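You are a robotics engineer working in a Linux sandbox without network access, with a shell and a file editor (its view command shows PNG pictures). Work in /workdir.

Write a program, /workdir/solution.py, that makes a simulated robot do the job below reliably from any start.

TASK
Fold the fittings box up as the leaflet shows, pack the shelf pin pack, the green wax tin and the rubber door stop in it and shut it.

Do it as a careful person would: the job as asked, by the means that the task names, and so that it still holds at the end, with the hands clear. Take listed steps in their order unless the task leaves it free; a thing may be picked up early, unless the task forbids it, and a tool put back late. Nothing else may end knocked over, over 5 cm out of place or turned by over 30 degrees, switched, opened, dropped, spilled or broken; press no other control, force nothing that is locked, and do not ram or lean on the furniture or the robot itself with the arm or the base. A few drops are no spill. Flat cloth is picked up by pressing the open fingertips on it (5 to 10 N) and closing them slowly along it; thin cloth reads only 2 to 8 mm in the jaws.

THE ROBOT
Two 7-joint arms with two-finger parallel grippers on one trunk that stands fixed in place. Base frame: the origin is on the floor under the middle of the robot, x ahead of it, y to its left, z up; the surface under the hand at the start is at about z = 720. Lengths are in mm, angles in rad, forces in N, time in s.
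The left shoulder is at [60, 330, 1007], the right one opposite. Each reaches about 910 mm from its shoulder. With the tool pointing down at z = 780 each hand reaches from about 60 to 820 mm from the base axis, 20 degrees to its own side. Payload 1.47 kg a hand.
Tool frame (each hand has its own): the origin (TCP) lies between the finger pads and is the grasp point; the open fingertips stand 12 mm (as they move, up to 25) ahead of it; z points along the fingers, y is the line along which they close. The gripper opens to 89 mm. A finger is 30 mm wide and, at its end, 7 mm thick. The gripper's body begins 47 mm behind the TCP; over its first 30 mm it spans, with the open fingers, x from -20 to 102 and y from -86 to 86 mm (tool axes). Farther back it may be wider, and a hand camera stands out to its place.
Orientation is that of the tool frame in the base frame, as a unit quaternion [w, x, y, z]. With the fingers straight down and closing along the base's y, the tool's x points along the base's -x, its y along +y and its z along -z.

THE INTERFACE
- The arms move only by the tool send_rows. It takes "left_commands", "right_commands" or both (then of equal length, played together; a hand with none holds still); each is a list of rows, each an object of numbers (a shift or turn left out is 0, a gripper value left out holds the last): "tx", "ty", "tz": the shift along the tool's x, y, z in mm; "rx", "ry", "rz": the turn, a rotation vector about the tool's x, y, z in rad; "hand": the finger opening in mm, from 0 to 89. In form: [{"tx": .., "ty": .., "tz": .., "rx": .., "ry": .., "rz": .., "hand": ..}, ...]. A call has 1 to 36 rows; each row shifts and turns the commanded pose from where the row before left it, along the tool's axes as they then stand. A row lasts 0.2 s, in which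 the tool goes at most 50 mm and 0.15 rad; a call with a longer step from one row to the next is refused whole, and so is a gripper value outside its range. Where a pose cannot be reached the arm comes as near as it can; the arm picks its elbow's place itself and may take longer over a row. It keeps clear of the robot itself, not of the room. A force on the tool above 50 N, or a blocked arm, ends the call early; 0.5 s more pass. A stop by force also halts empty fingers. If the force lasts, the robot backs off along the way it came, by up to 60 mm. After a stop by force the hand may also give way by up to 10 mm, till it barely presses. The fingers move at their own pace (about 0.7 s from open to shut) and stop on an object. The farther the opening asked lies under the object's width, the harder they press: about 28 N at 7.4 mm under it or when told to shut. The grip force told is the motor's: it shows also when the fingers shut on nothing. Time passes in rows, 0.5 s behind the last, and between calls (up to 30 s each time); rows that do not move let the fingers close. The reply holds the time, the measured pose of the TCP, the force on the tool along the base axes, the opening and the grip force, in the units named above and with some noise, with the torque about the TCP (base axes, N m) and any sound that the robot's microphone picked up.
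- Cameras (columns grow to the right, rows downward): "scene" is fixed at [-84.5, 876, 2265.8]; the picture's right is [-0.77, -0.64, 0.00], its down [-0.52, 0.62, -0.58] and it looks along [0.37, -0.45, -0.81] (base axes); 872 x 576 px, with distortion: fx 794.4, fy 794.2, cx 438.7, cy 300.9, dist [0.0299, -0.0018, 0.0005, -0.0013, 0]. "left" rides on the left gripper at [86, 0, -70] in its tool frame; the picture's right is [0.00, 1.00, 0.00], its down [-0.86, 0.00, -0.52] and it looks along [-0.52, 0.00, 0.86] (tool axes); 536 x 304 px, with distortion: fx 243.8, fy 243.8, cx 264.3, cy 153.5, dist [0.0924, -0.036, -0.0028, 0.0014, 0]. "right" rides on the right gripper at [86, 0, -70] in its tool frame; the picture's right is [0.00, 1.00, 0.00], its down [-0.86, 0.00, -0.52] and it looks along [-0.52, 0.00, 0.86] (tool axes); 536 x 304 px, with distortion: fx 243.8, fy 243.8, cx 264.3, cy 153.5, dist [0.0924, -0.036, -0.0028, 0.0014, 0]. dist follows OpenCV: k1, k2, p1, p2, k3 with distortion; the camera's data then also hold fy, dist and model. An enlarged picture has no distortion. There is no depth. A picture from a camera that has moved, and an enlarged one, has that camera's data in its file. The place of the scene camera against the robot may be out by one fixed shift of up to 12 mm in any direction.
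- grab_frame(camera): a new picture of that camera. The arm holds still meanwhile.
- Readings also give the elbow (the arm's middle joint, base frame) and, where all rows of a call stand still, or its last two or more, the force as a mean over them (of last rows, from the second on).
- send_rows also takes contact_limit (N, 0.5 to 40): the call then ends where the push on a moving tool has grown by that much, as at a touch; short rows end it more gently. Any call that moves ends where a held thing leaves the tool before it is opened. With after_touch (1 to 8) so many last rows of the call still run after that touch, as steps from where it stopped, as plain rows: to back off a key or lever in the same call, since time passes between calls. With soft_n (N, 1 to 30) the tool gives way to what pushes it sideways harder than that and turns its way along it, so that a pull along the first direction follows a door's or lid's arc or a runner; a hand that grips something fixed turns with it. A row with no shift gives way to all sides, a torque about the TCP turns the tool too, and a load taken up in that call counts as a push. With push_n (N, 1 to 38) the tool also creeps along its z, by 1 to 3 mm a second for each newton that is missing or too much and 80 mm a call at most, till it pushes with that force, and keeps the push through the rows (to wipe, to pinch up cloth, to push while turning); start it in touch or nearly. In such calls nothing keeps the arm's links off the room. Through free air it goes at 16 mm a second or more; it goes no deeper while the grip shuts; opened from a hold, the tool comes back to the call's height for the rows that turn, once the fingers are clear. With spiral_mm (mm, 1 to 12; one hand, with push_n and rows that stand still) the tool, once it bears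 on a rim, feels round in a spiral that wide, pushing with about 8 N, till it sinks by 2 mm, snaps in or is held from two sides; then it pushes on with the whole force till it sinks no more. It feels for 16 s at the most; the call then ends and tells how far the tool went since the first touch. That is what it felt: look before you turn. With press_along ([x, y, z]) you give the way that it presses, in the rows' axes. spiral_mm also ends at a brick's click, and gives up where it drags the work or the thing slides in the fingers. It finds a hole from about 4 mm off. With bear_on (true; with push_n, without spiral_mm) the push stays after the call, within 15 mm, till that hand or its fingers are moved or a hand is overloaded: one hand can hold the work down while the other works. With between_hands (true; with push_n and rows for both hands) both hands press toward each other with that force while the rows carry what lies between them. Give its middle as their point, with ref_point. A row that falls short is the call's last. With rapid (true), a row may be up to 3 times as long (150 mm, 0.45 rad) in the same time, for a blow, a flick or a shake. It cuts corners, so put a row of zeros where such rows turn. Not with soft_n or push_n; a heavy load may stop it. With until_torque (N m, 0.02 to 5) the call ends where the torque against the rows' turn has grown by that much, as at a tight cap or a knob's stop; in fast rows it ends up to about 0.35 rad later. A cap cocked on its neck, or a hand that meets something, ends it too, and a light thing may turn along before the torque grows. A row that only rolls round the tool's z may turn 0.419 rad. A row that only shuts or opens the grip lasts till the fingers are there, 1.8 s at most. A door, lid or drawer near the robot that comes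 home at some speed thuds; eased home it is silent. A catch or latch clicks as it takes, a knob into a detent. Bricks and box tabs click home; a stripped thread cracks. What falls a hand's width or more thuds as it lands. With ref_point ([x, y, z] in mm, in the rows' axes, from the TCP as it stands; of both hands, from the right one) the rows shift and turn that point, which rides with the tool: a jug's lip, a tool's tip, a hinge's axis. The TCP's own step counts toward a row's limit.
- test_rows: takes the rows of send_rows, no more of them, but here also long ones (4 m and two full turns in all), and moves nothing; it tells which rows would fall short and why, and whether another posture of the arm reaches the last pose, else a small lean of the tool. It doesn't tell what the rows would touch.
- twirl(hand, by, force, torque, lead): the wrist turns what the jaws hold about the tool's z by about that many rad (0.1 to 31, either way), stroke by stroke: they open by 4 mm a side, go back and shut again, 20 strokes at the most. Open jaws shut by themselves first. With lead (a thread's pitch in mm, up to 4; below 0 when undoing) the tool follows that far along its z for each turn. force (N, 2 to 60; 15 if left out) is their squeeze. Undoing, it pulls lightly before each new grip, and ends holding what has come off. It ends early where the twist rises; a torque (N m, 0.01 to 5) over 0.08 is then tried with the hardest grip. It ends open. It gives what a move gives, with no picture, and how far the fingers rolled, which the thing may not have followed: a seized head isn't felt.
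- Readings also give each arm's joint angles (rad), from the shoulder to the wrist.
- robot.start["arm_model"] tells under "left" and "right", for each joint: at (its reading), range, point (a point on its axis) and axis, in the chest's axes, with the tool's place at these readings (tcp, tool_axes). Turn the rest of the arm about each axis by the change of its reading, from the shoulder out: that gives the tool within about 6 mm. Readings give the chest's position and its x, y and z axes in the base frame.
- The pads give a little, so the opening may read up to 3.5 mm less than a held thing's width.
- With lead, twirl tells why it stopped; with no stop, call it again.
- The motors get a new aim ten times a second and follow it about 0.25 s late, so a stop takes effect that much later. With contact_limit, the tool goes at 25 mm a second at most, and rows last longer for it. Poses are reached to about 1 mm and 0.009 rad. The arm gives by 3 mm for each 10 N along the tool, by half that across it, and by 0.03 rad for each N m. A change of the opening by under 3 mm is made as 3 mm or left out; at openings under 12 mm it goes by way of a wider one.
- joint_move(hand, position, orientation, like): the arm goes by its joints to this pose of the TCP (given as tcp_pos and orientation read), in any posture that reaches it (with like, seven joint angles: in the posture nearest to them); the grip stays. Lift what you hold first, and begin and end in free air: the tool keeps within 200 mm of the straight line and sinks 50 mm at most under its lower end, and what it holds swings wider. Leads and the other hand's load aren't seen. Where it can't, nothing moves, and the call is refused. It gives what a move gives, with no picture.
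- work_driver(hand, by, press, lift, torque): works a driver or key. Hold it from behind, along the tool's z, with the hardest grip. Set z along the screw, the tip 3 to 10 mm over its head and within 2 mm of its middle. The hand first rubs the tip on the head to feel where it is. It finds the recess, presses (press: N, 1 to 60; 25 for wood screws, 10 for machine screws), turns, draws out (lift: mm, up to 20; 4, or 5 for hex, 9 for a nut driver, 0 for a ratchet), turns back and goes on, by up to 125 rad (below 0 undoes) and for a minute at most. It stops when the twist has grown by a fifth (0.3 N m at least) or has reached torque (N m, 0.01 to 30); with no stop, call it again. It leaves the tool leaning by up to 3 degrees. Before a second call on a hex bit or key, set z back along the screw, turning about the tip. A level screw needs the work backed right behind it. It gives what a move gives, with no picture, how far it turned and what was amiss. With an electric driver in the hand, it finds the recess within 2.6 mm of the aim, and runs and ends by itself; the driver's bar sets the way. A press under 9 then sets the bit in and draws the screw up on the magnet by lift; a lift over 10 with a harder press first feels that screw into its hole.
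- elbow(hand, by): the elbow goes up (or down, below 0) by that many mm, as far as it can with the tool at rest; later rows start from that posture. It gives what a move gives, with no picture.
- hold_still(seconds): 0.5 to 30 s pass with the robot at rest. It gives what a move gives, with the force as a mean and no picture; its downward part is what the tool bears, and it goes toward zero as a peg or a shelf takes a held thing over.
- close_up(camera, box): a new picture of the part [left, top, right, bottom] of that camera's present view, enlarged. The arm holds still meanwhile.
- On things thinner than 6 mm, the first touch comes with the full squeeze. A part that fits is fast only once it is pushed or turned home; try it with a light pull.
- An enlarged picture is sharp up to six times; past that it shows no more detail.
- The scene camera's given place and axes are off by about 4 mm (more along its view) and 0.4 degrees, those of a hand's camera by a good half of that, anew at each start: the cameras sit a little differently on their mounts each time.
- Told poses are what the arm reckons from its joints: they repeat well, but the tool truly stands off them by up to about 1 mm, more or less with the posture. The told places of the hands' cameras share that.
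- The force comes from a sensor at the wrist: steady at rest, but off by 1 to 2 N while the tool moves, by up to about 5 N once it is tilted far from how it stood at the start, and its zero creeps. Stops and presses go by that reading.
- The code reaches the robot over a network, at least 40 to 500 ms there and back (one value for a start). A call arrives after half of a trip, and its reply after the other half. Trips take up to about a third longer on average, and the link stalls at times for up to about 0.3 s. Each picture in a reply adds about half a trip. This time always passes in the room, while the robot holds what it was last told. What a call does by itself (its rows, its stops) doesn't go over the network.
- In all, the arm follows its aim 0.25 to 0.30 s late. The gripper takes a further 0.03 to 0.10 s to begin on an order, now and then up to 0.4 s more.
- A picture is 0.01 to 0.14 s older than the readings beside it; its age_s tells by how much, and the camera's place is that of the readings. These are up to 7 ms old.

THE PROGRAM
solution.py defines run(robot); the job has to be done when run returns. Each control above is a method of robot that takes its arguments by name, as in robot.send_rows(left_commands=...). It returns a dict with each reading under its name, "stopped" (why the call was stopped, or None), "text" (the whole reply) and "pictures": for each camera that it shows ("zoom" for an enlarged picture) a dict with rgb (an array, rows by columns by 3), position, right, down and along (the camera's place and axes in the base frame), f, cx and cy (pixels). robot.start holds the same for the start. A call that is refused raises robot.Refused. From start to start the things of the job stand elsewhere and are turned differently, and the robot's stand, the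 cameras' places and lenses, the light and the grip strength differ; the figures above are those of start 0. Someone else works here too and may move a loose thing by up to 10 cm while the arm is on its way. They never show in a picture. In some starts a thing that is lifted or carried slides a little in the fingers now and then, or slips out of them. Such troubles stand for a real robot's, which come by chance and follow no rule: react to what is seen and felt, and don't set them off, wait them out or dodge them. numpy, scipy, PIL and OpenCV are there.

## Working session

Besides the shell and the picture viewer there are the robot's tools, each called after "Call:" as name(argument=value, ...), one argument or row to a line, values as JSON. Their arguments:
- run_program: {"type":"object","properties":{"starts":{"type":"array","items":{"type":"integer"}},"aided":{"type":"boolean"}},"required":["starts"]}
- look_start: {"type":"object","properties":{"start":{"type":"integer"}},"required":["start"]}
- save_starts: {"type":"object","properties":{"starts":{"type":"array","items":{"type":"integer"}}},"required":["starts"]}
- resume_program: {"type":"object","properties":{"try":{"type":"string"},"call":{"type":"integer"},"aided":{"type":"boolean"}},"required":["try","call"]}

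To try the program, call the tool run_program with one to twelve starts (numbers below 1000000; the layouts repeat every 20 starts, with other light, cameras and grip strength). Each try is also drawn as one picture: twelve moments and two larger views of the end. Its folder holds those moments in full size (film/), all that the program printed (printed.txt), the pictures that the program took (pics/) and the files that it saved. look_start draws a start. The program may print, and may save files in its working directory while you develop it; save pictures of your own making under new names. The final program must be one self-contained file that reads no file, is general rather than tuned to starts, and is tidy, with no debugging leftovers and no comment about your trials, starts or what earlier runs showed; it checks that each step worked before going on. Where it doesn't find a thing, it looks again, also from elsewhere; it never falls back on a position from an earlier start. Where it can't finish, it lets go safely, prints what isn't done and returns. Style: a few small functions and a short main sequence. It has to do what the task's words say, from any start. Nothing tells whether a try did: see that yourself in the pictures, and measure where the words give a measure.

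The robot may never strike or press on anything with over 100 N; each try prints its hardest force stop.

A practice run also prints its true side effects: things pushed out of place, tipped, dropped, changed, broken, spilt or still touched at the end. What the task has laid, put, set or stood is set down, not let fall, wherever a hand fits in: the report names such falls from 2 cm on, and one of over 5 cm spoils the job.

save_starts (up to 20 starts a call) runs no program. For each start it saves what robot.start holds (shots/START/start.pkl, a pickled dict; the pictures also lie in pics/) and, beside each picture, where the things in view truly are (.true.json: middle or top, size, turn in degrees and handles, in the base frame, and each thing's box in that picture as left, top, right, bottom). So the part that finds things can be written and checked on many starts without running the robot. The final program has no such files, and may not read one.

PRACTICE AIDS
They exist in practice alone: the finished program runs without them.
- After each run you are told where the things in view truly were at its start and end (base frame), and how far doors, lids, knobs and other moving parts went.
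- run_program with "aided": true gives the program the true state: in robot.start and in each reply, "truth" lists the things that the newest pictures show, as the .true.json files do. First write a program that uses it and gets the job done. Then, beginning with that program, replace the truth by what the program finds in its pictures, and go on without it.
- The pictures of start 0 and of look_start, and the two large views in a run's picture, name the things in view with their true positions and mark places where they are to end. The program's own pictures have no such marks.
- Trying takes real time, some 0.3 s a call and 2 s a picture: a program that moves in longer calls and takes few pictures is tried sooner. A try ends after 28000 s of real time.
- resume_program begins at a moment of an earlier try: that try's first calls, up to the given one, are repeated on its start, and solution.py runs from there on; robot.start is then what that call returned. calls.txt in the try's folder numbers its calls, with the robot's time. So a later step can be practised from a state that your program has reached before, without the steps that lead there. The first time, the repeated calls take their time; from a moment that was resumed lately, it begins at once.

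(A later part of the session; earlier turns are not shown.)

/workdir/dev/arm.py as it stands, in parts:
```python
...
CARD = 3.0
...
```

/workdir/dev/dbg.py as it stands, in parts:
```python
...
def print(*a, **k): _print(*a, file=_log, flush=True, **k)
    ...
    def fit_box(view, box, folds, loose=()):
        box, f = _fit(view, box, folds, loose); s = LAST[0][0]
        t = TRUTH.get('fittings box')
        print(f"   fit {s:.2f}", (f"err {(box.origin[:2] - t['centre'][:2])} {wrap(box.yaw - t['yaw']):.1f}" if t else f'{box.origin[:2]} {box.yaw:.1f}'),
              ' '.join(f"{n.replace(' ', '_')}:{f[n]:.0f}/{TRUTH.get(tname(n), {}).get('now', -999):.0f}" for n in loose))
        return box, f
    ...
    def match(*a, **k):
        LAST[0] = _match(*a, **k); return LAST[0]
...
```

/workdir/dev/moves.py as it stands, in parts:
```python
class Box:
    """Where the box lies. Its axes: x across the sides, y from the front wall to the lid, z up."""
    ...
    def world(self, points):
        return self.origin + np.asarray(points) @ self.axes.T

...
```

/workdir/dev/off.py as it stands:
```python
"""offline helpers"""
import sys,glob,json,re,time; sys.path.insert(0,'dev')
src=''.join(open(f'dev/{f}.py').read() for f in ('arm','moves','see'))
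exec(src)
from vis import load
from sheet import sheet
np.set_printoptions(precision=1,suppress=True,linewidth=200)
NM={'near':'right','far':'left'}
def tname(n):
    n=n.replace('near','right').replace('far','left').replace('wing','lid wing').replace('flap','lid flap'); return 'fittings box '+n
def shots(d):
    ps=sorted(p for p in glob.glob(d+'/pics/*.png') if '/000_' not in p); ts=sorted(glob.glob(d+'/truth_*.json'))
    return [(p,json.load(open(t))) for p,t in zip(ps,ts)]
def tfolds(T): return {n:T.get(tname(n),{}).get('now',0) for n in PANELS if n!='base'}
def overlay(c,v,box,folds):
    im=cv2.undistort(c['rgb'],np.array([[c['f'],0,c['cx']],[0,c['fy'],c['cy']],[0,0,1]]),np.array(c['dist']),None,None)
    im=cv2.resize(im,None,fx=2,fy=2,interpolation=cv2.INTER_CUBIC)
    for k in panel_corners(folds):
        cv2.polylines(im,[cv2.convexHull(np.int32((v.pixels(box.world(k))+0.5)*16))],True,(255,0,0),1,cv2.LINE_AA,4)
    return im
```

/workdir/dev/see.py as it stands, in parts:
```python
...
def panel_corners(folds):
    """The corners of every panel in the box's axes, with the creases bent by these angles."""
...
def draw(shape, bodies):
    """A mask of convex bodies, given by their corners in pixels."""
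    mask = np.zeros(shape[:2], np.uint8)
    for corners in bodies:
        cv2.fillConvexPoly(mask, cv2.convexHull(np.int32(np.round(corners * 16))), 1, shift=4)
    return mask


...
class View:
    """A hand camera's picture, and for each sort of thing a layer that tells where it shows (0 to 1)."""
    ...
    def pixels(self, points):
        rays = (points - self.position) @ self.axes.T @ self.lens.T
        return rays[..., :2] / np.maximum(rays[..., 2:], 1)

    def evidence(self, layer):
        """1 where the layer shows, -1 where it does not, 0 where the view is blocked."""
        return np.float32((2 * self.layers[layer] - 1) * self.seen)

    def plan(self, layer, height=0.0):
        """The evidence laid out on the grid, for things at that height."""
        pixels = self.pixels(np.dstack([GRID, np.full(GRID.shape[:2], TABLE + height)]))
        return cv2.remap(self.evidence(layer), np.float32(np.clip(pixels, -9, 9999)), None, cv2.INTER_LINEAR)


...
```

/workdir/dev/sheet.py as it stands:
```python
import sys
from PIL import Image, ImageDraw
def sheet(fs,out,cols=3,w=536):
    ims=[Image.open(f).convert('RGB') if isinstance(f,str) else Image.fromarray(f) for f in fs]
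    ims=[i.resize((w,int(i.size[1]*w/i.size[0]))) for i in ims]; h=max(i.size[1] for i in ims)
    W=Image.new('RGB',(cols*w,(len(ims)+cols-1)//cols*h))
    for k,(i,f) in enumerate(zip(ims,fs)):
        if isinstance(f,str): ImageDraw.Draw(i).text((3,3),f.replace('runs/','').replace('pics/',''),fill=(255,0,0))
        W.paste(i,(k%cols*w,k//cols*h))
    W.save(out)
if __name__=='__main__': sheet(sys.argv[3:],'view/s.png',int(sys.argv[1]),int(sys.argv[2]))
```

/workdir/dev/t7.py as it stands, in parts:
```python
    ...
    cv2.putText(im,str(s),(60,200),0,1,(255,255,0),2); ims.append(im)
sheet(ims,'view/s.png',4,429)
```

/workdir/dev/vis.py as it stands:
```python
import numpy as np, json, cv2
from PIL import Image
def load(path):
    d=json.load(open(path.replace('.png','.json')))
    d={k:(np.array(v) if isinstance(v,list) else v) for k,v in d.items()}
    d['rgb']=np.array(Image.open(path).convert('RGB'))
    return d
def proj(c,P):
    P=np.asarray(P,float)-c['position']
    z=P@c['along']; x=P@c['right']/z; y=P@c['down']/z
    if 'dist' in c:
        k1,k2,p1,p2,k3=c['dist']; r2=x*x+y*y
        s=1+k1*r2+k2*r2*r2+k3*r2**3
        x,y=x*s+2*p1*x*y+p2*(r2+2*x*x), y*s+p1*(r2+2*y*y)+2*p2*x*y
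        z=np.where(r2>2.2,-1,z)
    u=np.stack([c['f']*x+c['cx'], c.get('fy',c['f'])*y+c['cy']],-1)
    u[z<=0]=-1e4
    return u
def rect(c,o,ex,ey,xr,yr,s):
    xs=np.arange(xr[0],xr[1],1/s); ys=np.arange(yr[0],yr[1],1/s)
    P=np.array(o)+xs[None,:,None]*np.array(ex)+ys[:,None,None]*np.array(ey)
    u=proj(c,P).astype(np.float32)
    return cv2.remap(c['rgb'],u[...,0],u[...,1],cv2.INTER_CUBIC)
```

```bash
cd /workdir; show(){ awk -v a=$2 -v b=$3 '{ if (match($0,/^\[[0-9]+\]/)) n=substr($0,2,RLENGTH-2)+0; if (n>=a && n<=b) print }' runs/$1/log.txt | grep -v "travel:\|stand_by" | cut -c1-190; }; declare -f show > show.sh; echo 'show "$@"' >> show.sh; chmod +x show.sh; show 082_start23 200 285; echo; show 082_start35 218 256
```

```text
[200] look:755<fold_ears:1001 grab_frame  
   fit 0.87 err [0.  0.4] -0.4 far_side:91/90 far_front_ear:89/89 far_back_ear:91/90
[206] hold:286<action:1006 R(1,44,13.3) F(0,0,1)   
[207] hold:287<action:1006 R(-0,45,3.9) F(-0,0,10)   
[208] press:279<hold:288 R(-0,45,3.5) F(1,1,27)   
[209] press:279<hold:288 R(-0,45,3.5) F(1,0,29)   
[213] fold_flat_panel:342<action:1008 L(-26,-184,5.3) F(0,-0,0) R(-0,45,3.5) F(1,1,29)   
[214] fold_flat_panel:343<action:1008 L(-27,-183,0.4) F(0,-0,2) R(-0,45,3.5) F(1,1,29)   
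[215] fold_flat_panel:346<action:1008 L(-26,-178,0.5) F(2,-5,5) R(-0,45,3.5) F(1,1,29)   
[216] fold_flat_panel:347<action:1008 L(-26,-177,0.4) F(1,-14,4) R(-0,45,3.5) F(-0,7,30)   
[217] fold_flat_panel:353<action:1008 L(-26,-177,0.4) F(1,-15,5) R(-0,45,3.5) F(0,8,30)   
[218] fold_flat_panel:358<action:1008 L(-26,-168,29.9) F(0,-15,4) R(-0,45,3.5) F(1,8,30)  front_wall=5 inner_wall=14 wall_top=15 
[219] fold_flat_panel:360<action:1008 L(-27,-173,2.9) F(-0,-1,3) R(-0,45,3.5) F(1,1,29)  front_wall=0 inner_wall=0 wall_top=-0 
[220] fold_flat_panel:361<action:1008 L(-22,-154,25.8) F(0,0,-1) R(-0,45,3.4) F(1,8,30)   
[221] fold_flat_panel:362<action:1008 L(-24,-139,39.0) F(-0,0,-0) R(-0,44,3.5) F(1,1,29)   
[222] fold_flat_panel:370<action:1008 L(-26,-188,15.0) F(0,0,-0) R(-0,44,3.5) F(1,1,29)   
[223] raise_front:435<action:1010 L(-27,-182,6.1) F(-0,1,-1) R(-0,44,3.5) F(1,1,29)   
[224] raise_front:436<action:1010 L(-25,-79,57.7) F(-0,0,-0) R(-0,44,3.5) F(1,1,29)   
[225] raise_front:437<action:1010 L(-25,-73,58.9) F(0,1,-0) R(-0,44,3.5) F(1,1,29)   
[226] raise_front:438<action:1010 L(-20,-79,27.5) F(-0,0,-0) R(-0,44,3.5) F(1,1,29)   
[227] raise_front:440<action:1010 L(-20,-79,26.6) F(-0,0,-0) R(-0,44,3.5) F(0,1,29)   
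[228] crease_inner_wall:450<action:1011 L(-22,-52,24.8) F(-0,0,-0) R(-0,44,3.5) F(1,1,29)   
[229] crease_inner_wall:450<action:1011 L(-23,-51,18.8) F(-0,0,-0) R(-0,44,3.5) F(1,1,29)   
[230] crease_inner_wall:451<action:1011 L(-26,-87,98.3) F(-1,0,-0) w85.3 R(-0,44,3.5) F(0,1,29)   
[231] roll_front:474<action:1015 L(-26,-85,57.0) F(-1,0,-0) w85.3 R(-0,44,3.5) F(1,1,29)   
[232] roll_front:475<action:1015 L(-23,-44,52.7) F(-1,1,-1) w85.3 R(-0,44,3.5) F(1,1,29)   
[233] roll_front:476<action:1015 L(-22,-58,22.1) F(-0,1,-1) w33.3 R(-0,44,3.5) F(1,1,29)   
[234] roll_front:478<action:1015 L(-25,-72,21.6) F(-0,0,-0) R(-0,45,3.5) F(0,1,28)   
Trying to roll the front wall: the inner wall did not roll over
[235] release:293<let_go:771 L(-23,-72,150.7) F(-0,0,-1) R(-0,45,3.5) F(0,1,29)   
[236] release:293<let_go:771 R(-0,45,149.9) F(0,-0,-1)   
[241] look:755<fold_front:1020 grab_frame  
   fit 0.71 err [0.  4.4] -0.7 front_wall:11/0
[247] hold:286<action:1006 R(1,41,12.9) F(0,-0,-1)   
[248] hold:287<action:1006 R(1,41,3.8) F(1,1,10)   
[249] press:279<hold:288 R(1,41,3.3) F(1,1,28)   
[253] fold_flat_panel:342<action:1008 L(-27,-187,5.0) F(-0,0,-0) R(1,41,3.3) F(1,1,28)   
[254] fold_flat_panel:343<action:1008 L(-27,-187,0.3) F(0,1,3) R(1,41,3.3) F(1,1,28)   
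[255] fold_flat_panel:346<action:1008 L(-26,-181,0.4) F(-0,-2,4) R(1,41,3.3) F(1,1,28)   
[256] fold_flat_panel:347<action:1008 L(-25,-177,0.4) F(1,-9,3) R(1,41,3.2) F(1,7,27)   
[257] fold_flat_panel:353<action:1008 L(-26,-176,0.3) F(3,-15,6) R(1,41,3.2) F(1,8,28)   
[258] fold_flat_panel:358<action:1008 L(-22,-169,29.2) F(1,-15,4) R(2,41,3.2) F(1,8,28)  front_wall=4 inner_wall=15 wall_top=15 
[259] fold_flat_panel:360<action:1008 L(-22,-178,0.1) F(2,-5,1) R(1,41,3.3) F(2,3,29)  front_wall=-0 inner_wall=-0 wall_top=0 
[260] fold_flat_panel:361<action:1008 L(-22,-168,25.1) F(1,-16,5) R(2,42,3.3) F(1,10,28)  inner_wall=15 wall_top=18 
[261] fold_flat_panel:362<action:1008 L(-24,-142,44.3) F(2,-6,10) R(1,41,3.5) F(2,5,29)  inner_wall=59 box=(557,-170,721,175,0) 
[262] fold_flat_panel:370<action:1008 L(-23,-190,15.0) F(-0,0,0) R(1,41,3.5) F(2,5,29)  inner_wall=27 wall_top=8 
[263] raise_front:435<action:1010 L(-23,-185,5.5) F(-0,0,-0) R(1,41,3.5) F(2,5,29)   
[264] raise_front:436<action:1010 L(-23,-81,57.5) F(-1,-2,2) R(1,41,3.5) F(2,4,29)  front_wall=84 inner_wall=33 Rfront_ear=89 wall_top=11 
[265] raise_front:437<action:1010 L(-23,-75,60.7) F(-0,-1,3) R(1,41,3.5) F(1,4,29)  front_wall=90 inner_wall=34 
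[266] raise_front:438<action:1010 L(-23,-72,53.9) F(-0,1,31) R(1,41,3.5) F(0,4,28)  front_wall=91 inner_wall=45 Lfront_ear=90 Rfront_ear=90 wall_top=30 
[267] raise_front:440<action:1010 L(-24,-77,48.1) F(0,-2,28) R(1,41,3.5) F(0,4,28)  front_wall=81 inner_wall=25 Lfront_ear=89 Rfront_ear=89 wall_top=88 
[268] crease_inner_wall:450<action:1011 L(-22,-50,32.8) F(-1,3,8) R(1,41,3.5) F(1,4,29)  front_wall=87 inner_wall=49 
[269] crease_inner_wall:450<action:1011 L(-22,-48,24.9) F(-0,4,8) R(1,41,3.5) F(1,4,29)  front_wall=88 inner_wall=52 wall_top=97 
[270] crease_inner_wall:451<action:1011 L(-23,-88,98.0) F(-0,0,-0) w84.8 R(1,41,3.4) F(1,4,29)  front_wall=52 inner_wall=28 wall_top=52 
[271] roll_front:474<action:1015 L(-24,-87,56.8) F(-1,0,-0) w84.8 R(1,41,3.4) F(1,3,29)   
[272] roll_front:475<action:1015 L(-23,-48,53.4) F(-1,-4,3) w85.5 R(1,41,3.4) F(1,3,29)  front_wall=87 
[273] roll_front:476<action:1015 L(-23,-62,23.9) F(-1,-4,3) w33.5 R(1,41,3.4) F(1,4,29)  front_wall=90 inner_wall=41 Lfront_ear=90 Rfront_ear=90 wall_top=86 
[274] roll_front:478<action:1015 L(-22,-73,22.3) F(2,-1,4) w9.1 R(1,41,3.4) F(0,3,28)  inner_wall=109 wall_top=71 
[275] release:293<press_tabs_home:496 L(-22,-74,22.2) F(1,-0,5) w9.1 R(3,40,115.6) F(0,-0,0)  box=(559,-170,722,175,0) 
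[279] hold:286<press_tabs_home:497 L(-23,-74,22.1) F(1,-0,4) w9.1 R(74,-73,60.1) F(0,0,0)   
[280] hold:287<press_tabs_home:497 L(-23,-74,22.0) F(0,1,3) w9.1 R(75,-74,50.0) F(-1,-0,8)  inner_wall=107 wall_top=73 
[281] press:279<hold:288 L(-23,-74,21.9) F(-1,1,3) w9.1 R(75,-74,49.7) F(1,0,14)  front_wall=90 
[282] press:279<press_tabs_home:499 L(-23,-74,21.0) F(-3,2,2) w9.6 R(75,-74,48.8) F(2,1,31)  inner_wall=100 wall_top=81 
   >> heard: click, click
[283] press:279<press_tabs_home:499 L(-23,-74,20.9) F(-3,2,2) w9.6 R(75,-74,48.7) F(1,1,33)  inner_wall=99 wall_top=81 
[284] press_tabs_home:500<action:1017 L(-22,-74,20.5) F(-0,0,-0) w29.6 R(75,-74,47.8) F(0,1,32)  inner_wall=88 wall_top=92 
[285] press:279<press_tabs_home:501 R(75,-74,47.7) F(1,0,34)  inner_wall=87 wall_top=92 

[218] look:755<fold_ears:1001 grab_frame  
   fit 0.70 err [2. 1.] -0.6 far_side:91/91 far_front_ear:90/90 far_back_ear:104/90
[224] hold:286<action:1006 R(-2,44,13.3) F(-1,-0,-0)   
[225] hold:287<action:1006 R(-2,44,3.9) F(1,0,11)   
[226] press:279<hold:288 R(-1,44,3.5) F(1,1,28)   
[227] press:279<hold:288 R(-2,44,3.5) F(0,0,29)   
[231] fold_flat_panel:342<action:1008 L(-30,-185,5.3) F(1,-0,0) R(-2,44,3.5) F(-0,1,30)   
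[232] fold_flat_panel:343<action:1008 L(-29,-184,0.4) F(-1,0,1) R(-2,44,3.5) F(-0,1,30)   
[233] fold_flat_panel:346<action:1008 L(-28,-181,0.3) F(1,-9,7) R(-2,44,3.5) F(-0,0,29)   
[234] fold_flat_panel:347<action:1008 L(-28,-179,0.2) F(0,-17,4) R(-1,44,3.4) F(-0,7,31)   
[235] fold_flat_panel:358<action:1008 L(-26,-168,31.1) F(-1,-13,6) R(-2,44,3.2) F(0,7,31)  inner_wall=21 wall_top=19 
[236] fold_flat_panel:360<action:1008 L(-26,-184,0.3) F(2,-12,2) R(-2,44,3.5) F(1,2,31)  inner_wall=5 wall_top=3 box=(551,-178,721,181,0) 
[237] fold_flat_panel:361<action:1008 L(-27,-167,30.0) F(-1,-13,11) R(-2,44,3.5) F(0,8,31)  inner_wall=34 wall_top=19 
[238] fold_flat_panel:362<action:1008 L(-24,-146,39.6) F(-0,-4,3) R(-2,44,3.5) F(2,3,31)  front_wall=1 inner_wall=57 
[239] fold_flat_panel:370<action:1008 L(-24,-191,15.0) F(-0,0,0) R(-2,44,3.5) F(2,3,31)  inner_wall=27 wall_top=7 
[240] raise_front:435<action:1010 L(-25,-187,5.8) F(-1,0,-1) R(-2,44,3.5) F(1,2,30)   
[241] raise_front:436<action:1010 L(-24,-83,59.0) F(0,-3,1) R(-2,44,3.5) F(0,2,30)  front_wall=81 inner_wall=34 wall_top=11 
[242] raise_front:437<action:1010 L(-24,-77,61.1) F(-0,-1,3) R(-2,44,3.5) F(0,2,30)  front_wall=88 
[243] raise_front:438<action:1010 L(-25,-77,52.7) F(3,-5,32) R(-2,44,3.5) F(-1,2,29)  front_wall=91 inner_wall=38 Lfront_ear=99 Rfront_ear=99 wall_top=19 
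[244] raise_front:440<action:1010 L(-25,-78,52.2) F(2,-5,32) R(-2,44,3.5) F(-1,2,29)  inner_wall=37 Lfront_ear=103 Rfront_ear=104 
[245] raise_front:440<action:1010 L(-25,-78,52.1) F(3,-7,34) R(-2,44,3.5) F(-1,2,29)  Lfront_ear=109 Rfront_ear=109 
[246] raise_front:440<action:1010 L(-25,-78,51.9) F(5,-9,35) R(-2,44,3.5) F(-1,2,29)  Lfront_ear=111 Rfront_ear=111 
[247] raise_front:440<action:1010 L(-25,-78,50.7) F(5,-11,34) R(-2,44,3.5) F(-1,2,29)  inner_wall=36 Lfront_ear=114 Rfront_ear=114 wall_top=24 
[248] crease_inner_wall:450<action:1011 L(-25,-74,48.4) F(3,-23,32) R(-2,43,3.4) F(-1,10,30)  front_wall=93 inner_wall=23 Lfront_ear=150 Lside=90 Rfront_ear=150 Rside=91 wall_top=69 box=(555
[249] crease_inner_wall:450<action:1011 L(-25,-77,50.3) F(0,-4,5)  front_wall=91 inner_wall=21 Lfront_ear=111 Rfront_ear=111 wall_top=51 box=(555,-188,721,178,0) STOP stopped in row 4 (left 
Trying to roll the front wall: stopped in row 4 (left hand): the force on the tool passed its limit at 51 N (the readings are from after the stop); the commanded pose is now the measured one
[250] release:293<let_go:771 L(-24,-76,147.3) F(-0,0,0) R(-2,42,4.6) F(2,1,6)  front_wall=53 inner_wall=24 Lfront_ear=90 Rfront_ear=91 wall_top=36 
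[251] release:293<let_go:771 R(-1,42,147.5) F(-0,0,0)   
[256] look:755<fold_front:1020 grab_frame  
   fit 0.52 err [-10.8   8.2] -0.0 front_wall:88/53
```

```bash
cd /workdir; bash show.sh 082_start24 413 470 2>/dev/null || true; sleep 1; bash show.sh 082_start24 179 235
```

```text
[413] look:755<done:1054 grab_frame  
   fit 0.63 err [-1.4  0.4] -0.2 
   spot stop 0.73 err [1. 0.]
[419] hold:286<action:1068 L(-39,-70,58.9) F(-1,0,0)   
[420] hold:287<action:1068 L(-39,-71,49.1) F(-1,1,9)   
[421] press:279<hold:288 L(-39,-70,48.4) F(2,-2,25)  front_wall=90 
[422] press:279<hold:288 L(-39,-70,48.3) F(-0,-1,28)   
[426] crease_back_wall:527<action:1070 L(-39,-70,48.3) F(-0,-1,28) R(98,177,17.1) F(0,-2,-1) w40.4   
[427] crease_back_wall:528<action:1070 L(-39,-70,48.3) F(-0,-1,28) R(98,175,18.3) F(-3,-1,0) w3.2  Rlid_wing=89 
[428] crease_back_wall:529<action:1070 L(-39,-71,48.3) F(0,-1,28) R(96,62,103.2) F(-1,8,-1) w2.8  lid=3 box=(542,-23,723,179,1) stop=(500,-49,740,114,1) 
[429] crease_back_wall:530<action:1070 L(-38,-70,48.3) F(-0,-0,28) R(96,134,259.6) F(0,2,0) w40.0  back_wall=33 box=(543,-23,721,179,0) stop=(500,-49,738,114,0) 
[433] shut_lid:561<action:1071 L(-38,-70,48.3) F(-0,-1,28) R(-2,264,57.2) F(-0,0,0)   
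[434] shut_lid:562<action:1071 L(-38,-70,48.3) F(-0,-1,28) R(-1,236,45.9) F(0,0,0)   
[435] shut_lid:563<action:1071 L(-38,-70,48.3) F(-1,-0,28) R(-0,83,166.8) F(-0,1,-0)  back_wall=85 lid=7 
[436] shut_lid:564<action:1071 L(-38,-70,48.3) F(-0,-0,28) R(-0,71,84.5) F(-0,1,2) w85.6  back_wall=91 Lback_ear=90 lid=29 
[437] release:293<shut_lid:565 L(-38,-70,59.6) F(-0,-0,0)  front_wall=89 
[438] shut_lid:566<action:1071 L(3,-129,79.3) F(-0,-0,-0)   
[439] shut_lid:567<action:1071 R(0,48,57.3) F(0,2,2) w83.2  lid=65 box=(542,-18,721,180,0) pack=(582,-13,736,91,0) tin=(499,10,735,234,0) stop=(500,-45,738,115,0) 
[440] shut_lid:568<action:1071 L(-0,-89,112.5) F(-1,-0,-0)   
[441] shut_lid:569<action:1071 L(-0,-58,77.5) F(-1,-7,-0) R(-1,44,57.1) F(1,6,1) w82.0  back_wall=84 Lback_ear=89 lid=73 lid_flap=108 Rback_ear=89 box=(542,-23,721,180,0) pack=(582,-17,736,9
[442] shut_lid:570<action:1071 L(0,-65,58.7) F(-1,-5,-2) R(-1,42,53.0) F(1,6,4) w82.0  back_wall=86 lid=80 lid_flap=100 
[443] shut_lid:572<action:1071 L(1,-98,63.4) F(-1,-0,-0) R(-1,43,53.0) F(-0,4,3) w81.2  lid_flap=88 box=(542,-21,721,180,0) 
[444] shut_lid:573<action:1071 R(-1,38,56.8) F(1,0,17) w81.6  box=(543,-19,721,180,0) pack=(583,-14,736,91,0) tin=(500,9,735,235,0) stop=(501,-46,738,115,0) 
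[445] shut_lid:574<action:1071 R(1,47,124.3) F(0,2,0) w84.8   
[452] press_lid:581<action:1073 R(1,-37,78.1) F(-0,3,2)   STOP stopped in row 11 (right hand): the force on the tool changed by as much as was asked; the commanded pose now 
[453] release:293<press_lid:582 R(1,-36,114.4) F(-0,3,0)   
[454] done:1076<shut:1084 R(2,-36,114.4) F(-0,3,0)   
[457] look:755<done:1077 grab_frame  
   fit 0.49 err [-1.  -1.6] 0.4 back_wall:86/86 lid:81/80 flap:90/88
[462] look:755<done:1079 grab_frame  
   fit 0.49 err [-0.4  3.4] 0.2 back_wall:82/86 lid:81/80
[468] press_lid:581<action:1073 R(3,-38,78.4) F(-0,4,1)   STOP stopped in row 11 (right hand): the force on the tool changed by as much as was asked; the commanded pose now 
[469] release:293<press_lid:582 R(3,-38,114.3) F(0,3,-0)   
[470] done:1076<shut:1084 R(3,-38,114.7) F(-0,3,-0)   
[179] look:755<fold_ears:1001 grab_frame  
   fit 0.87 err [-1.2  0.6] 0.4 far_side:91/91 far_front_ear:94/91 far_back_ear:89/90
[185] hold:286<action:1006 R(1,44,12.8) F(0,-1,0)   
[186] hold:287<action:1006 R(0,44,4.0) F(-1,0,10)   
[187] press:279<hold:288 R(0,44,3.3) F(2,2,27)   
[188] press:279<hold:288 R(0,44,3.2) F(1,1,31)   
[192] fold_flat_panel:342<action:1008 L(-23,-186,4.9) F(1,-0,0) R(0,44,3.3) F(1,1,31)   
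[193] fold_flat_panel:343<action:1008 L(-23,-184,0.3) F(-1,-0,1) R(0,44,3.3) F(1,1,31)   
[194] fold_flat_panel:346<action:1008 L(-22,-178,0.2) F(1,-5,5) R(0,44,3.3) F(1,1,30)   
[195] fold_flat_panel:347<action:1008 L(-22,-177,0.3) F(-1,-12,3) R(0,44,3.2) F(1,7,31)   
[196] fold_flat_panel:353<action:1008 L(-22,-177,0.5) F(2,-16,5) R(0,45,3.2) F(1,7,31)   
[197] fold_flat_panel:358<action:1008 L(-22,-165,30.0) F(0,-14,6) R(0,45,3.2) F(1,7,32)  inner_wall=15 wall_top=25 
[198] fold_flat_panel:360<action:1008 L(-23,-178,0.0) F(2,-7,1) R(0,45,3.3) F(1,1,31)  inner_wall=0 wall_top=6 
[199] fold_flat_panel:361<action:1008 L(-24,-167,26.3) F(-0,-16,7) R(0,44,3.3) F(1,8,31)  inner_wall=16 wall_top=26 box=(554,-188,721,178,0) 
[200] fold_flat_panel:362<action:1008 L(-24,-143,42.6) F(2,-6,8) R(-0,44,3.5) F(0,2,30)  inner_wall=18 wall_top=58 
[201] fold_flat_panel:370<action:1008 L(-23,-188,15.3) F(-0,0,0) R(-0,44,3.5) F(0,2,30)  inner_wall=6 wall_top=27 
[202] raise_front:435<action:1010 L(-23,-185,5.6) F(-1,0,-0) R(-0,44,3.5) F(-0,1,30)   
[203] raise_front:436<action:1010 L(-23,-81,58.4) F(0,-2,1) R(-0,44,3.5) F(-1,1,30)  front_wall=79 inner_wall=8 wall_top=38 
[204] raise_front:437<action:1010 L(-24,-75,61.5) F(-0,-1,3) R(-0,44,3.5) F(-1,1,30)  front_wall=86 wall_top=39 
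[205] raise_front:438<action:1010 L(-25,-78,48.5) F(1,-5,26) R(-0,44,3.5) F(-2,1,29)  front_wall=91 inner_wall=6 Lfront_ear=94 Rfront_ear=94 wall_top=50 
[206] raise_front:440<action:1010 L(-25,-78,48.2) F(0,-4,28) R(-0,44,3.5) F(-2,1,29)  Lfront_ear=95 Rfront_ear=95 
[207] crease_inner_wall:450<action:1011 L(-24,-52,38.0) F(-0,-1,13) R(-0,44,3.5) F(-1,1,30)  front_wall=88 inner_wall=21 Lfront_ear=91 Rfront_ear=90 wall_top=98 
[208] crease_inner_wall:450<action:1011 L(-23,-49,30.1) F(-1,3,13) R(-0,44,3.5) F(-1,1,30)  inner_wall=37 
[209] crease_inner_wall:451<action:1011 L(-23,-87,98.8) F(-1,1,-1) w84.8 R(0,44,3.5) F(1,3,31)  front_wall=52 inner_wall=17 Lfront_ear=90 Rfront_ear=89 wall_top=54 
[210] roll_front:474<action:1015 L(-24,-87,57.3) F(-1,0,-0) w84.8 R(0,44,3.5) F(-0,2,30)   
[211] roll_front:475<action:1015 L(-23,-49,53.6) F(-1,-4,2) w85.6 R(0,44,3.5) F(0,2,30)  front_wall=85 
[212] roll_front:476<action:1015 L(-22,-61,25.3) F(0,-4,4) w34.0 R(0,44,3.5) F(-0,2,30)  front_wall=90 inner_wall=27 Rfront_ear=90 wall_top=96 
[213] roll_front:478<action:1015 L(-23,-70,24.4) F(-0,4,4) w17.6 R(0,44,3.5) F(-0,1,30)  front_wall=89 inner_wall=63 
[214] pinch_front:488<action:1016 L(-23,-71,9.3) F(0,2,3) w14.0 R(0,44,3.4) F(1,1,31)  inner_wall=102 wall_top=72 
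[215] pinch_front:488<action:1016 L(-23,-74,7.6) F(-2,0,0) w9.6 R(0,44,3.4) F(1,1,31)  front_wall=90 inner_wall=99 wall_top=81 
   >> heard: click, click
[216] release:293<press_tabs_home:496 R(-0,44,114.5) F(-0,-0,-0)   
[220] hold:286<press_tabs_home:497 R(74,-71,59.4) F(0,2,0)   
[221] hold:287<press_tabs_home:497 R(74,-73,49.4) F(0,1,8)   
[222] press:279<hold:288 R(74,-73,49.0) F(2,-0,14)   
[223] press:279<press_tabs_home:499 R(73,-74,48.7) F(3,1,32)  inner_wall=98 wall_top=82 
[224] press:279<press_tabs_home:499 R(73,-74,48.7) F(2,2,33)  inner_wall=97 wall_top=84 
[225] press:279<press_tabs_home:499 R(73,-74,48.5) F(-0,-1,32)  inner_wall=96 wall_top=85 
[226] press_tabs_home:500<action:1017 L(-24,-73,8.9) F(-0,-0,-0) w30.4 R(73,-73,48.0) F(-1,-0,31)  front_wall=90 inner_wall=87 wall_top=92 
[227] press:279<press_tabs_home:501 R(73,-74,47.8) F(2,0,36)  front_wall=89 inner_wall=85 wall_top=94 
[228] press_tabs_home:506<action:1017 L(-24,-73,110.3) F(-0,-0,0) w30.4 R(73,-74,47.8) F(2,0,36)   
[229] release:293<press_tabs_home:507 R(74,-74,114.8) F(0,-0,-0)   
[235] look:755<fold_front:1020 grab_frame  
   fit 0.79 err [-0.4  0.6] -0.5 front_wall:89/89
```

```bash
cd /workdir; grep -H "Trying" runs/07[4-9]*/log.txt | cut -c1-200; diff <(sed -n '/^def fold_flat_panel/,/^def set_upright/p' dev/moves_074.py) <(sed -n '/^def fold_flat_panel/,/^def set_upright/p' dev/moves.py); for r in runs/07[47]*; do echo $r; grep "fold_flat_panel" $r/log.txt | grep "inner_wall\|wall_top" | cut -c1-170; done
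```

```text
runs/074_start18/log.txt:Trying to pack the rubber door stop: the fingers missed the rubber door stop
runs/074_start2/log.txt:Trying to raise the near wing: stopped in row 4 (right hand): the force on the tool passed its limit at 50 N (the readings are from after the stop); the commanded pose is now t
runs/074_start9/log.txt:Trying to raise the near side: stopped in row 4 (right hand): the force on the tool passed its limit at 61 N (the readings are from after the stop); the commanded pose is now t
runs/074_start9/log.txt:Trying to raise the near side: stopped in row 4 (right hand): the force on the tool passed its limit at 58 N (the readings are from after the stop); the commanded pose is now t
runs/074_start9/log.txt:Trying to pack the shelf pin pack: the fingers missed the shelf pin pack
runs/077_start5/log.txt:Trying to pack the green wax tin: stopped in row 11 (left hand): the force on the tool changed by as much as was asked; the commanded pose now lies on the row's line, as far al
runs/077_start7/log.txt:Trying to make room for folding: stopped in row 9 (left hand): the force on the tool changed by as much as was asked; the commanded pose now lies on the row's line, as far alon
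runs/077_start9/log.txt:Trying to pack the green wax tin: the fingers missed the green wax tin
2c2
<     """Raise a panel off the table by pushing on its cut edge, and bend it over by upto degrees.
---
>     """Raise a panel off the table by pushing on its cut edge, take a deeper hold, and bend it over by upto degrees.
6c6
<     base = box.stance(hand, (*hinge, 0), heading).shifted(outward * PAD_FACE)
---
>     base = replace(box.stance(hand, (*hinge, 0), heading).shifted(outward * PAD_FACE), lean=-4 * outward[:2])
11c11
<     def turning(angle):
---
>     def turning(angle, hold=0):
15c15
<         radius, drop = (width, np.interp(angle, [42, 67], [0, 9])) if angle < 90 else (width - 9, 0)
---
>         radius, drop = (width, np.interp(angle, [42, 67], [hold, 9])) if angle < 90 else (width - 9, 0)
20,24c20,21
<     arms.tare(hand, at(width + 7, 6))
<     for z in (0, -2, -4):
<         arms.go({hand: [at(width + 7, z, 0, -4)] * 3}, pace=4)
<         if arms.force(hand)[2] > 2:
<             break
---
>     arms.tare(hand, at(width + 7, 4))
>     arms.go({hand: [at(width + 7, -1)] * 2}, pace=0.7)
27,28c24,25
<     arms.go({hand: [at(width, 0, -3, -3)]}, pace=2)
<     arms.go({hand: [at(width, 0, -push, -2)] * 3, holder: [arms.pushing(holder, held, outward * push * 0.5)]}, pace=2)
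---
>     arms.go({hand: [at(width + 7, 0, -1.5, -3.5), at(width, 0, -4, -3.5)]}, pace=1.2)
>     arms.go({hand: [at(width, 0, -push, -2.5)] * 3, holder: [arms.pushing(holder, held, outward * push * 0.5)]}, pace=2)
34c31,33
<         arms.go({hand: [at(width, 0, -push, -2)] * 3}, pace=2)
---
>         arms.go({hand: [at(width, 0, -push, -2.5)] * 3}, pace=2)
>     if push - outward @ arms.force(hand) > 5:
>         raise Trouble("the finger missed the card's edge")
36,38c35,40
<     felt = box.shifted(outward * (outward @ (base.tip - box.world((*hinge, 0))) - PAD_FACE + slack) + Z * (base.tip[2] - box.origin[2]))
<     arms.go({hand: [turning(angle) for angle in (5, 10, 15, 20, 28, 35, 45, 45)]}, pace=3)
<     arms.go({hand: [turning(angle) for angle in (*range(55, upto - 3, 12), upto, upto)], holder: [held]}, pace=4)
---
>     felt = box.shifted(outward * (outward @ (base.tip - box.world((*hinge, 0))) - PAD_FACE + slack) + Z * (base.tip[2] - 0.4 - box.origin[2]))
>     arms.go({hand: [turning(angle) for angle in (5, 10, 15, 20, 28, 35, 42, 42)]}, pace=3)
>     base = replace(base, lean=vec(0, 0))
>     arms.go({hand: [at(width + slack + 4, width / 2), at(width + slack + 4, 1.5), at(width + slack - 4, 1.5)], holder: [held]}, pace=4)
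>     arms.go({hand: [turning(angle, 6) for angle in (16, 20, 28, 35, 45, 45)], holder: [arms.pushing(holder, held, outward * push * 0.5)]}, pace=3)
>     arms.go({hand: [turning(angle, 6) for angle in (*range(55, upto - 3, 12), upto, upto)], holder: [held]}, pace=4)
runs/074_start12
[248] fold_flat_panel:355<action:977 L(-23,-164,30.6) F(1,-15,6) R(0,43,3.4) F(2,9,32)  inner_wall=17 wall_top=24 
[249] fold_flat_panel:356<action:977 L(-24,-141,44.7) F(3,-6,11) R(0,42,3.3) F(0,2,30)  inner_wall=59 wall_top=21 
[250] fold_flat_panel:364<action:977 L(-24,-187,15.6) F(-0,0,-0) R(0,42,3.3) F(1,2,31)  inner_wall=25 wall_top=8 
runs/074_start15
runs/074_start18
[242] fold_flat_panel:355<action:977 L(-20,-163,33.7) F(1,-12,6) R(3,43,3.2) F(-0,7,29)  inner_wall=17 wall_top=28 
[243] fold_flat_panel:356<action:977 L(-21,-139,43.5) F(0,-5,6) R(3,43,2.8) F(0,1,30)  inner_wall=19 wall_top=62 
[244] fold_flat_panel:364<action:977 L(-19,-187,16.7) F(-0,-0,-0) R(3,43,2.8) F(0,1,31)  inner_wall=6 wall_top=28 
runs/074_start2
[254] fold_flat_panel:355<action:977 L(-23,-167,29.2) F(1,-15,4) R(0,45,3.6) F(2,8,31)  front_wall=2 inner_wall=15 wall_top=20 
[255] fold_flat_panel:356<action:977 L(-25,-143,45.6) F(3,-9,14) R(1,45,3.6) F(1,2,30)  front_wall=-0 wall_top=57 
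[256] fold_flat_panel:364<action:977 L(-23,-188,14.3) F(0,0,0) R(0,45,3.5) F(1,3,30)  inner_wall=3 wall_top=26 
runs/074_start6
[243] fold_flat_panel:355<action:977 L(-21,-163,31.6) F(0,-13,6) R(3,45,3.4) F(1,7,30)  inner_wall=22 wall_top=22 
[244] fold_flat_panel:356<action:977 L(-21,-140,44.5) F(3,-6,10) R(3,45,3.4) F(0,2,29)  inner_wall=63 wall_top=18 
[245] fold_flat_panel:364<action:977 L(-21,-187,15.0) F(0,-0,-0) R(3,45,3.4) F(0,0,28)  inner_wall=27 wall_top=6 
runs/074_start9
[296] fold_flat_panel:355<action:977 L(-25,-165,30.8) F(1,-14,5) R(0,43,3.1) F(1,8,31)  inner_wall=17 wall_top=24 
[297] fold_flat_panel:356<action:977 L(-25,-141,45.4) F(3,-7,11) R(0,44,3.1) F(-0,2,30)  inner_wall=57 wall_top=22 
[298] fold_flat_panel:364<action:977 L(-25,-187,16.2) F(0,-0,0) R(0,44,3.1) F(0,2,30)  inner_wall=25 wall_top=8 
runs/077_start15
runs/077_start5
[334] fold_flat_panel:352<action:983 L(-23,-165,31.5) F(-0,-14,6) R(-1,47,3.3) F(-0,9,30)  inner_wall=18 wall_top=24 box=(560,-180,721,181,0) 
[335] fold_flat_panel:353<action:983 L(-22,-179,0.1) F(3,-8,2) R(-1,47,3.3) F(-1,3,29)  inner_wall=2 wall_top=4 
[336] fold_flat_panel:354<action:983 L(-23,-166,26.6) F(2,-17,10) R(-1,48,3.6) F(-0,8,30)  inner_wall=19 wall_top=24 
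[337] fold_flat_panel:355<action:983 L(-23,-142,40.6) F(0,-5,5) R(-1,47,3.6) F(-1,2,29)  inner_wall=56 wall_top=25 
[338] fold_flat_panel:363<action:983 L(-21,-187,14.8) F(-0,0,0) R(-1,47,3.6) F(-0,3,29)  inner_wall=26 wall_top=11 
runs/077_start7
[341] fold_flat_panel:352<action:983 L(-24,-167,30.5) F(1,-15,5) R(-1,44,3.4) F(-1,8,30)  front_wall=4 inner_wall=15 wall_top=17 
[342] fold_flat_panel:353<action:983 L(-24,-177,1.3) F(2,-6,1) R(-1,44,3.4) F(-1,1,29)  front_wall=-0 inner_wall=-0 wall_top=2 
[343] fold_flat_panel:354<action:983 L(-25,-168,25.5) F(2,-17,6) R(-1,43,3.4) F(1,9,30)  inner_wall=16 wall_top=18 box=(554,-186,721,182,0) 
[344] fold_flat_panel:355<action:983 L(-23,-143,44.1) F(2,-6,8) R(-1,43,3.4) F(1,3,30)  inner_wall=61 wall_top=17 
[345] fold_flat_panel:363<action:983 L(-22,-189,15.7) F(-0,0,-0) R(-2,43,3.4) F(1,3,30)  inner_wall=29 wall_top=7 
runs/077_start9
[222] fold_flat_panel:342<action:983 L(-25,-179,0.9) F(2,-6,2) R(-1,44,3.1) F(0,0,29)  inner_wall=0 
[225] fold_flat_panel:352<action:983 L(-25,-166,31.7) F(1,-14,5) R(-1,44,3.0) F(-0,7,29)  front_wall=4 inner_wall=15 wall_top=19 
[226] fold_flat_panel:353<action:983 L(-25,-178,1.7) F(3,-8,1) R(-1,44,3.0) F(0,1,29)  front_wall=0 inner_wall=0 wall_top=6 
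[227] fold_flat_panel:354<action:983 L(-26,-165,28.5) F(1,-15,7) R(-1,44,3.0) F(0,8,30)  inner_wall=15 wall_top=28 
[228] fold_flat_panel:355<action:983 L(-26,-141,43.8) F(1,-6,6) R(-1,44,3.1) F(1,2,29)  inner_wall=14 wall_top=63 
[229] fold_flat_panel:363<action:983 L(-26,-187,16.9) F(-0,-0,0) R(-1,44,3.1) F(1,2,29)  inner_wall=1 wall_top=30 
```

```bash
cd /workdir; cat > dev/t9.py <<'E'
from off import *
d,k=sys.argv[1],sys.argv[2]
for p,T in shots(d):
    pass
ps=sorted(p for p in glob.glob(d+'/pics/*.png') if '/000_' not in p); ts=sorted(glob.glob(d+'/truth_*.json'))
i=[j for j,t in enumerate(ts) if k in t][0]
c=load(ps[i]); T=json.load(open(ts[i])); v=View(c); t=T['fittings box']
box,f=fit_box(v,Box(*t['centre'][:2],t['yaw']),tfolds(T))
im=cv2.undistort(c['rgb'],np.array([[c['f'],0,c['cx']],[0,c['fy'],c['cy']],[0,0,1]]),np.array(c['dist']),None,None)
im=cv2.resize(im,None,fx=2,fy=2,interpolation=cv2.INTER_CUBIC)
xs,ys=np.meshgrid(np.arange(-130,130,0.2),np.arange(-190,-40,0.2))
px=v.pixels(box.world(np.dstack([xs,ys,np.full(xs.shape,3.)])))+0.5
o=cv2.remap(im,np.float32(px),None,cv2.INTER_CUBIC)
for x in range(-120,121,20):
    cv2.line(o,(int((x+130)*5),0),(int((x+130)*5),30),(255,0,0),1); cv2.putText(o,str(x),(int((x+130)*5)-10,45),0,0.45,(255,255,0))
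for y in (-180,-175,-170,-128,-121,-76):
    cv2.line(o,(0,int((y+190)*5)),(60,int((y+190)*5)),(255,0,0),1); cv2.putText(o,str(y),(62,int((y+190)*5)),0,0.45,(255,255,0))
cv2.imwrite('view/s.png',o[...,::-1])
E
python3 dev/t9.py runs/082_start23 200
```

```text
(no output)
```

View /workdir/view/s.png

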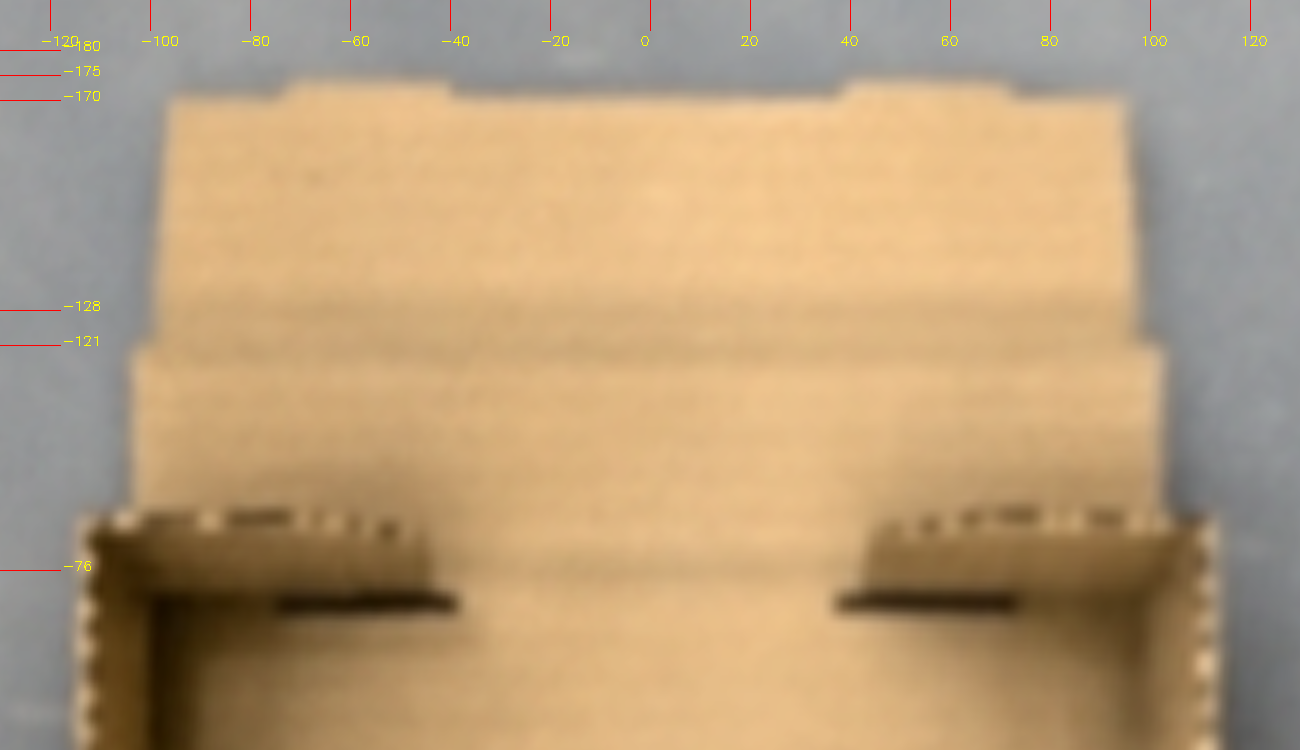

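```bash
cd /workdir; cat > dev/t10.py <<'E'
from off import *
def get(d,k):
    ps=sorted(p for p in glob.glob(d+'/pics/*.png') if '/000_' not in p); ts=sorted(glob.glob(d+'/truth_*.json'))
    i=[j for j,t in enumerate(ts) if f'{k:03d}' in t.split('/')[-1]][0]
    c=load(ps[i]); T=json.load(open(ts[i])); return c,View(c),T
def curve(v,box,folds,name,angles):
    ev=v.evidence('card'); o=[]
    for a in angles:
        m=draw(ev.shape,[v.pixels(box.world(c)) for c in panel_corners({**folds,name:a})]); o.append(float((ev*m).sum()))
    return np.array(o)-max(o)
if __name__=='__main__':
    ims=[]
    c,v,T=get('runs/082_start35',256); t=T['fittings box']; tf=tfolds(T)
    for loose,f0 in ((['front wall'],{**tf,'front wall':90,'wall top':90,'inner wall':90}),(['front wall','wall top','inner wall'],{**tf,'front wall':90,'wall top':90,'inner wall':90})):
        s,b=match(v.plan('card',CARD),panel_corners(f0),np.arange(135,226,5)); print(s,b.origin,b.yaw)
        box,f=fit_box(v,b,f0,loose); print(box.origin[:2]-t['centre'][:2],{n:f[n] for n in loose}); ims.append(overlay(c,v,box,f))
    ims.append(np.uint8(np.dstack([v.evidence('card')*127+128]*3)))
    c,v,T=get('runs/082_start21',221); t=T['fittings box']; tf=tfolds(T)
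    box,f=fit_box(v,Box(*t['centre'][:2],t['yaw']),tf,['far side','far front ear','far back ear']); print(f['far front ear']); ims.append(overlay(c,v,box,f))
    A=np.arange(-50,121,10); print(A)
    for n in ('far front ear','far back ear','near front ear','near back ear'): print(n,curve(v,box,f,n,A).round())
    sheet(ims,'view/s.png',2,900)
E
python3 dev/t10.py
```

```text
0.5045364499092102 [ 564. -146.  720.] 175
[1.8 0.6] {'front wall': 50.800000000000026}
0.5045364499092102 [ 564. -146.  720.] 175
[-53.  -54.2] {'front wall': 75.60000000000005, 'wall top': 95.59999999999998, 'inner wall': 90.0}
89.39999999999999
[-50 -40 -30 -20 -10   0  10  20  30  40  50  60  70  80  90 100 110 120]
far front ear [-700. -482. -542. -773. -944. -873. -450. -150.  -93.  -65.  -38.  -30.  -23.  -14.   -6.   -1.    0.   -3.]
far back ear [ -736.  -845.  -958. -1027. -1058.  -899.  -499.  -236.  -135.   -86.   -52.   -31.   -11.    -0.     0.    -8.   -12.   -13.]
near front ear [-496. -348. -419. -566. -717. -700. -403. -140.  -77.  -55.  -34.  -23.  -14.  -11.   -5.    0.   -1.   -4.]
near back ear [-534. -625. -711. -769. -812. -707. -418. -200. -112.  -76.  -43.  -27.   -7.   -0.    0.   -7.  -10.   -9.]
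```

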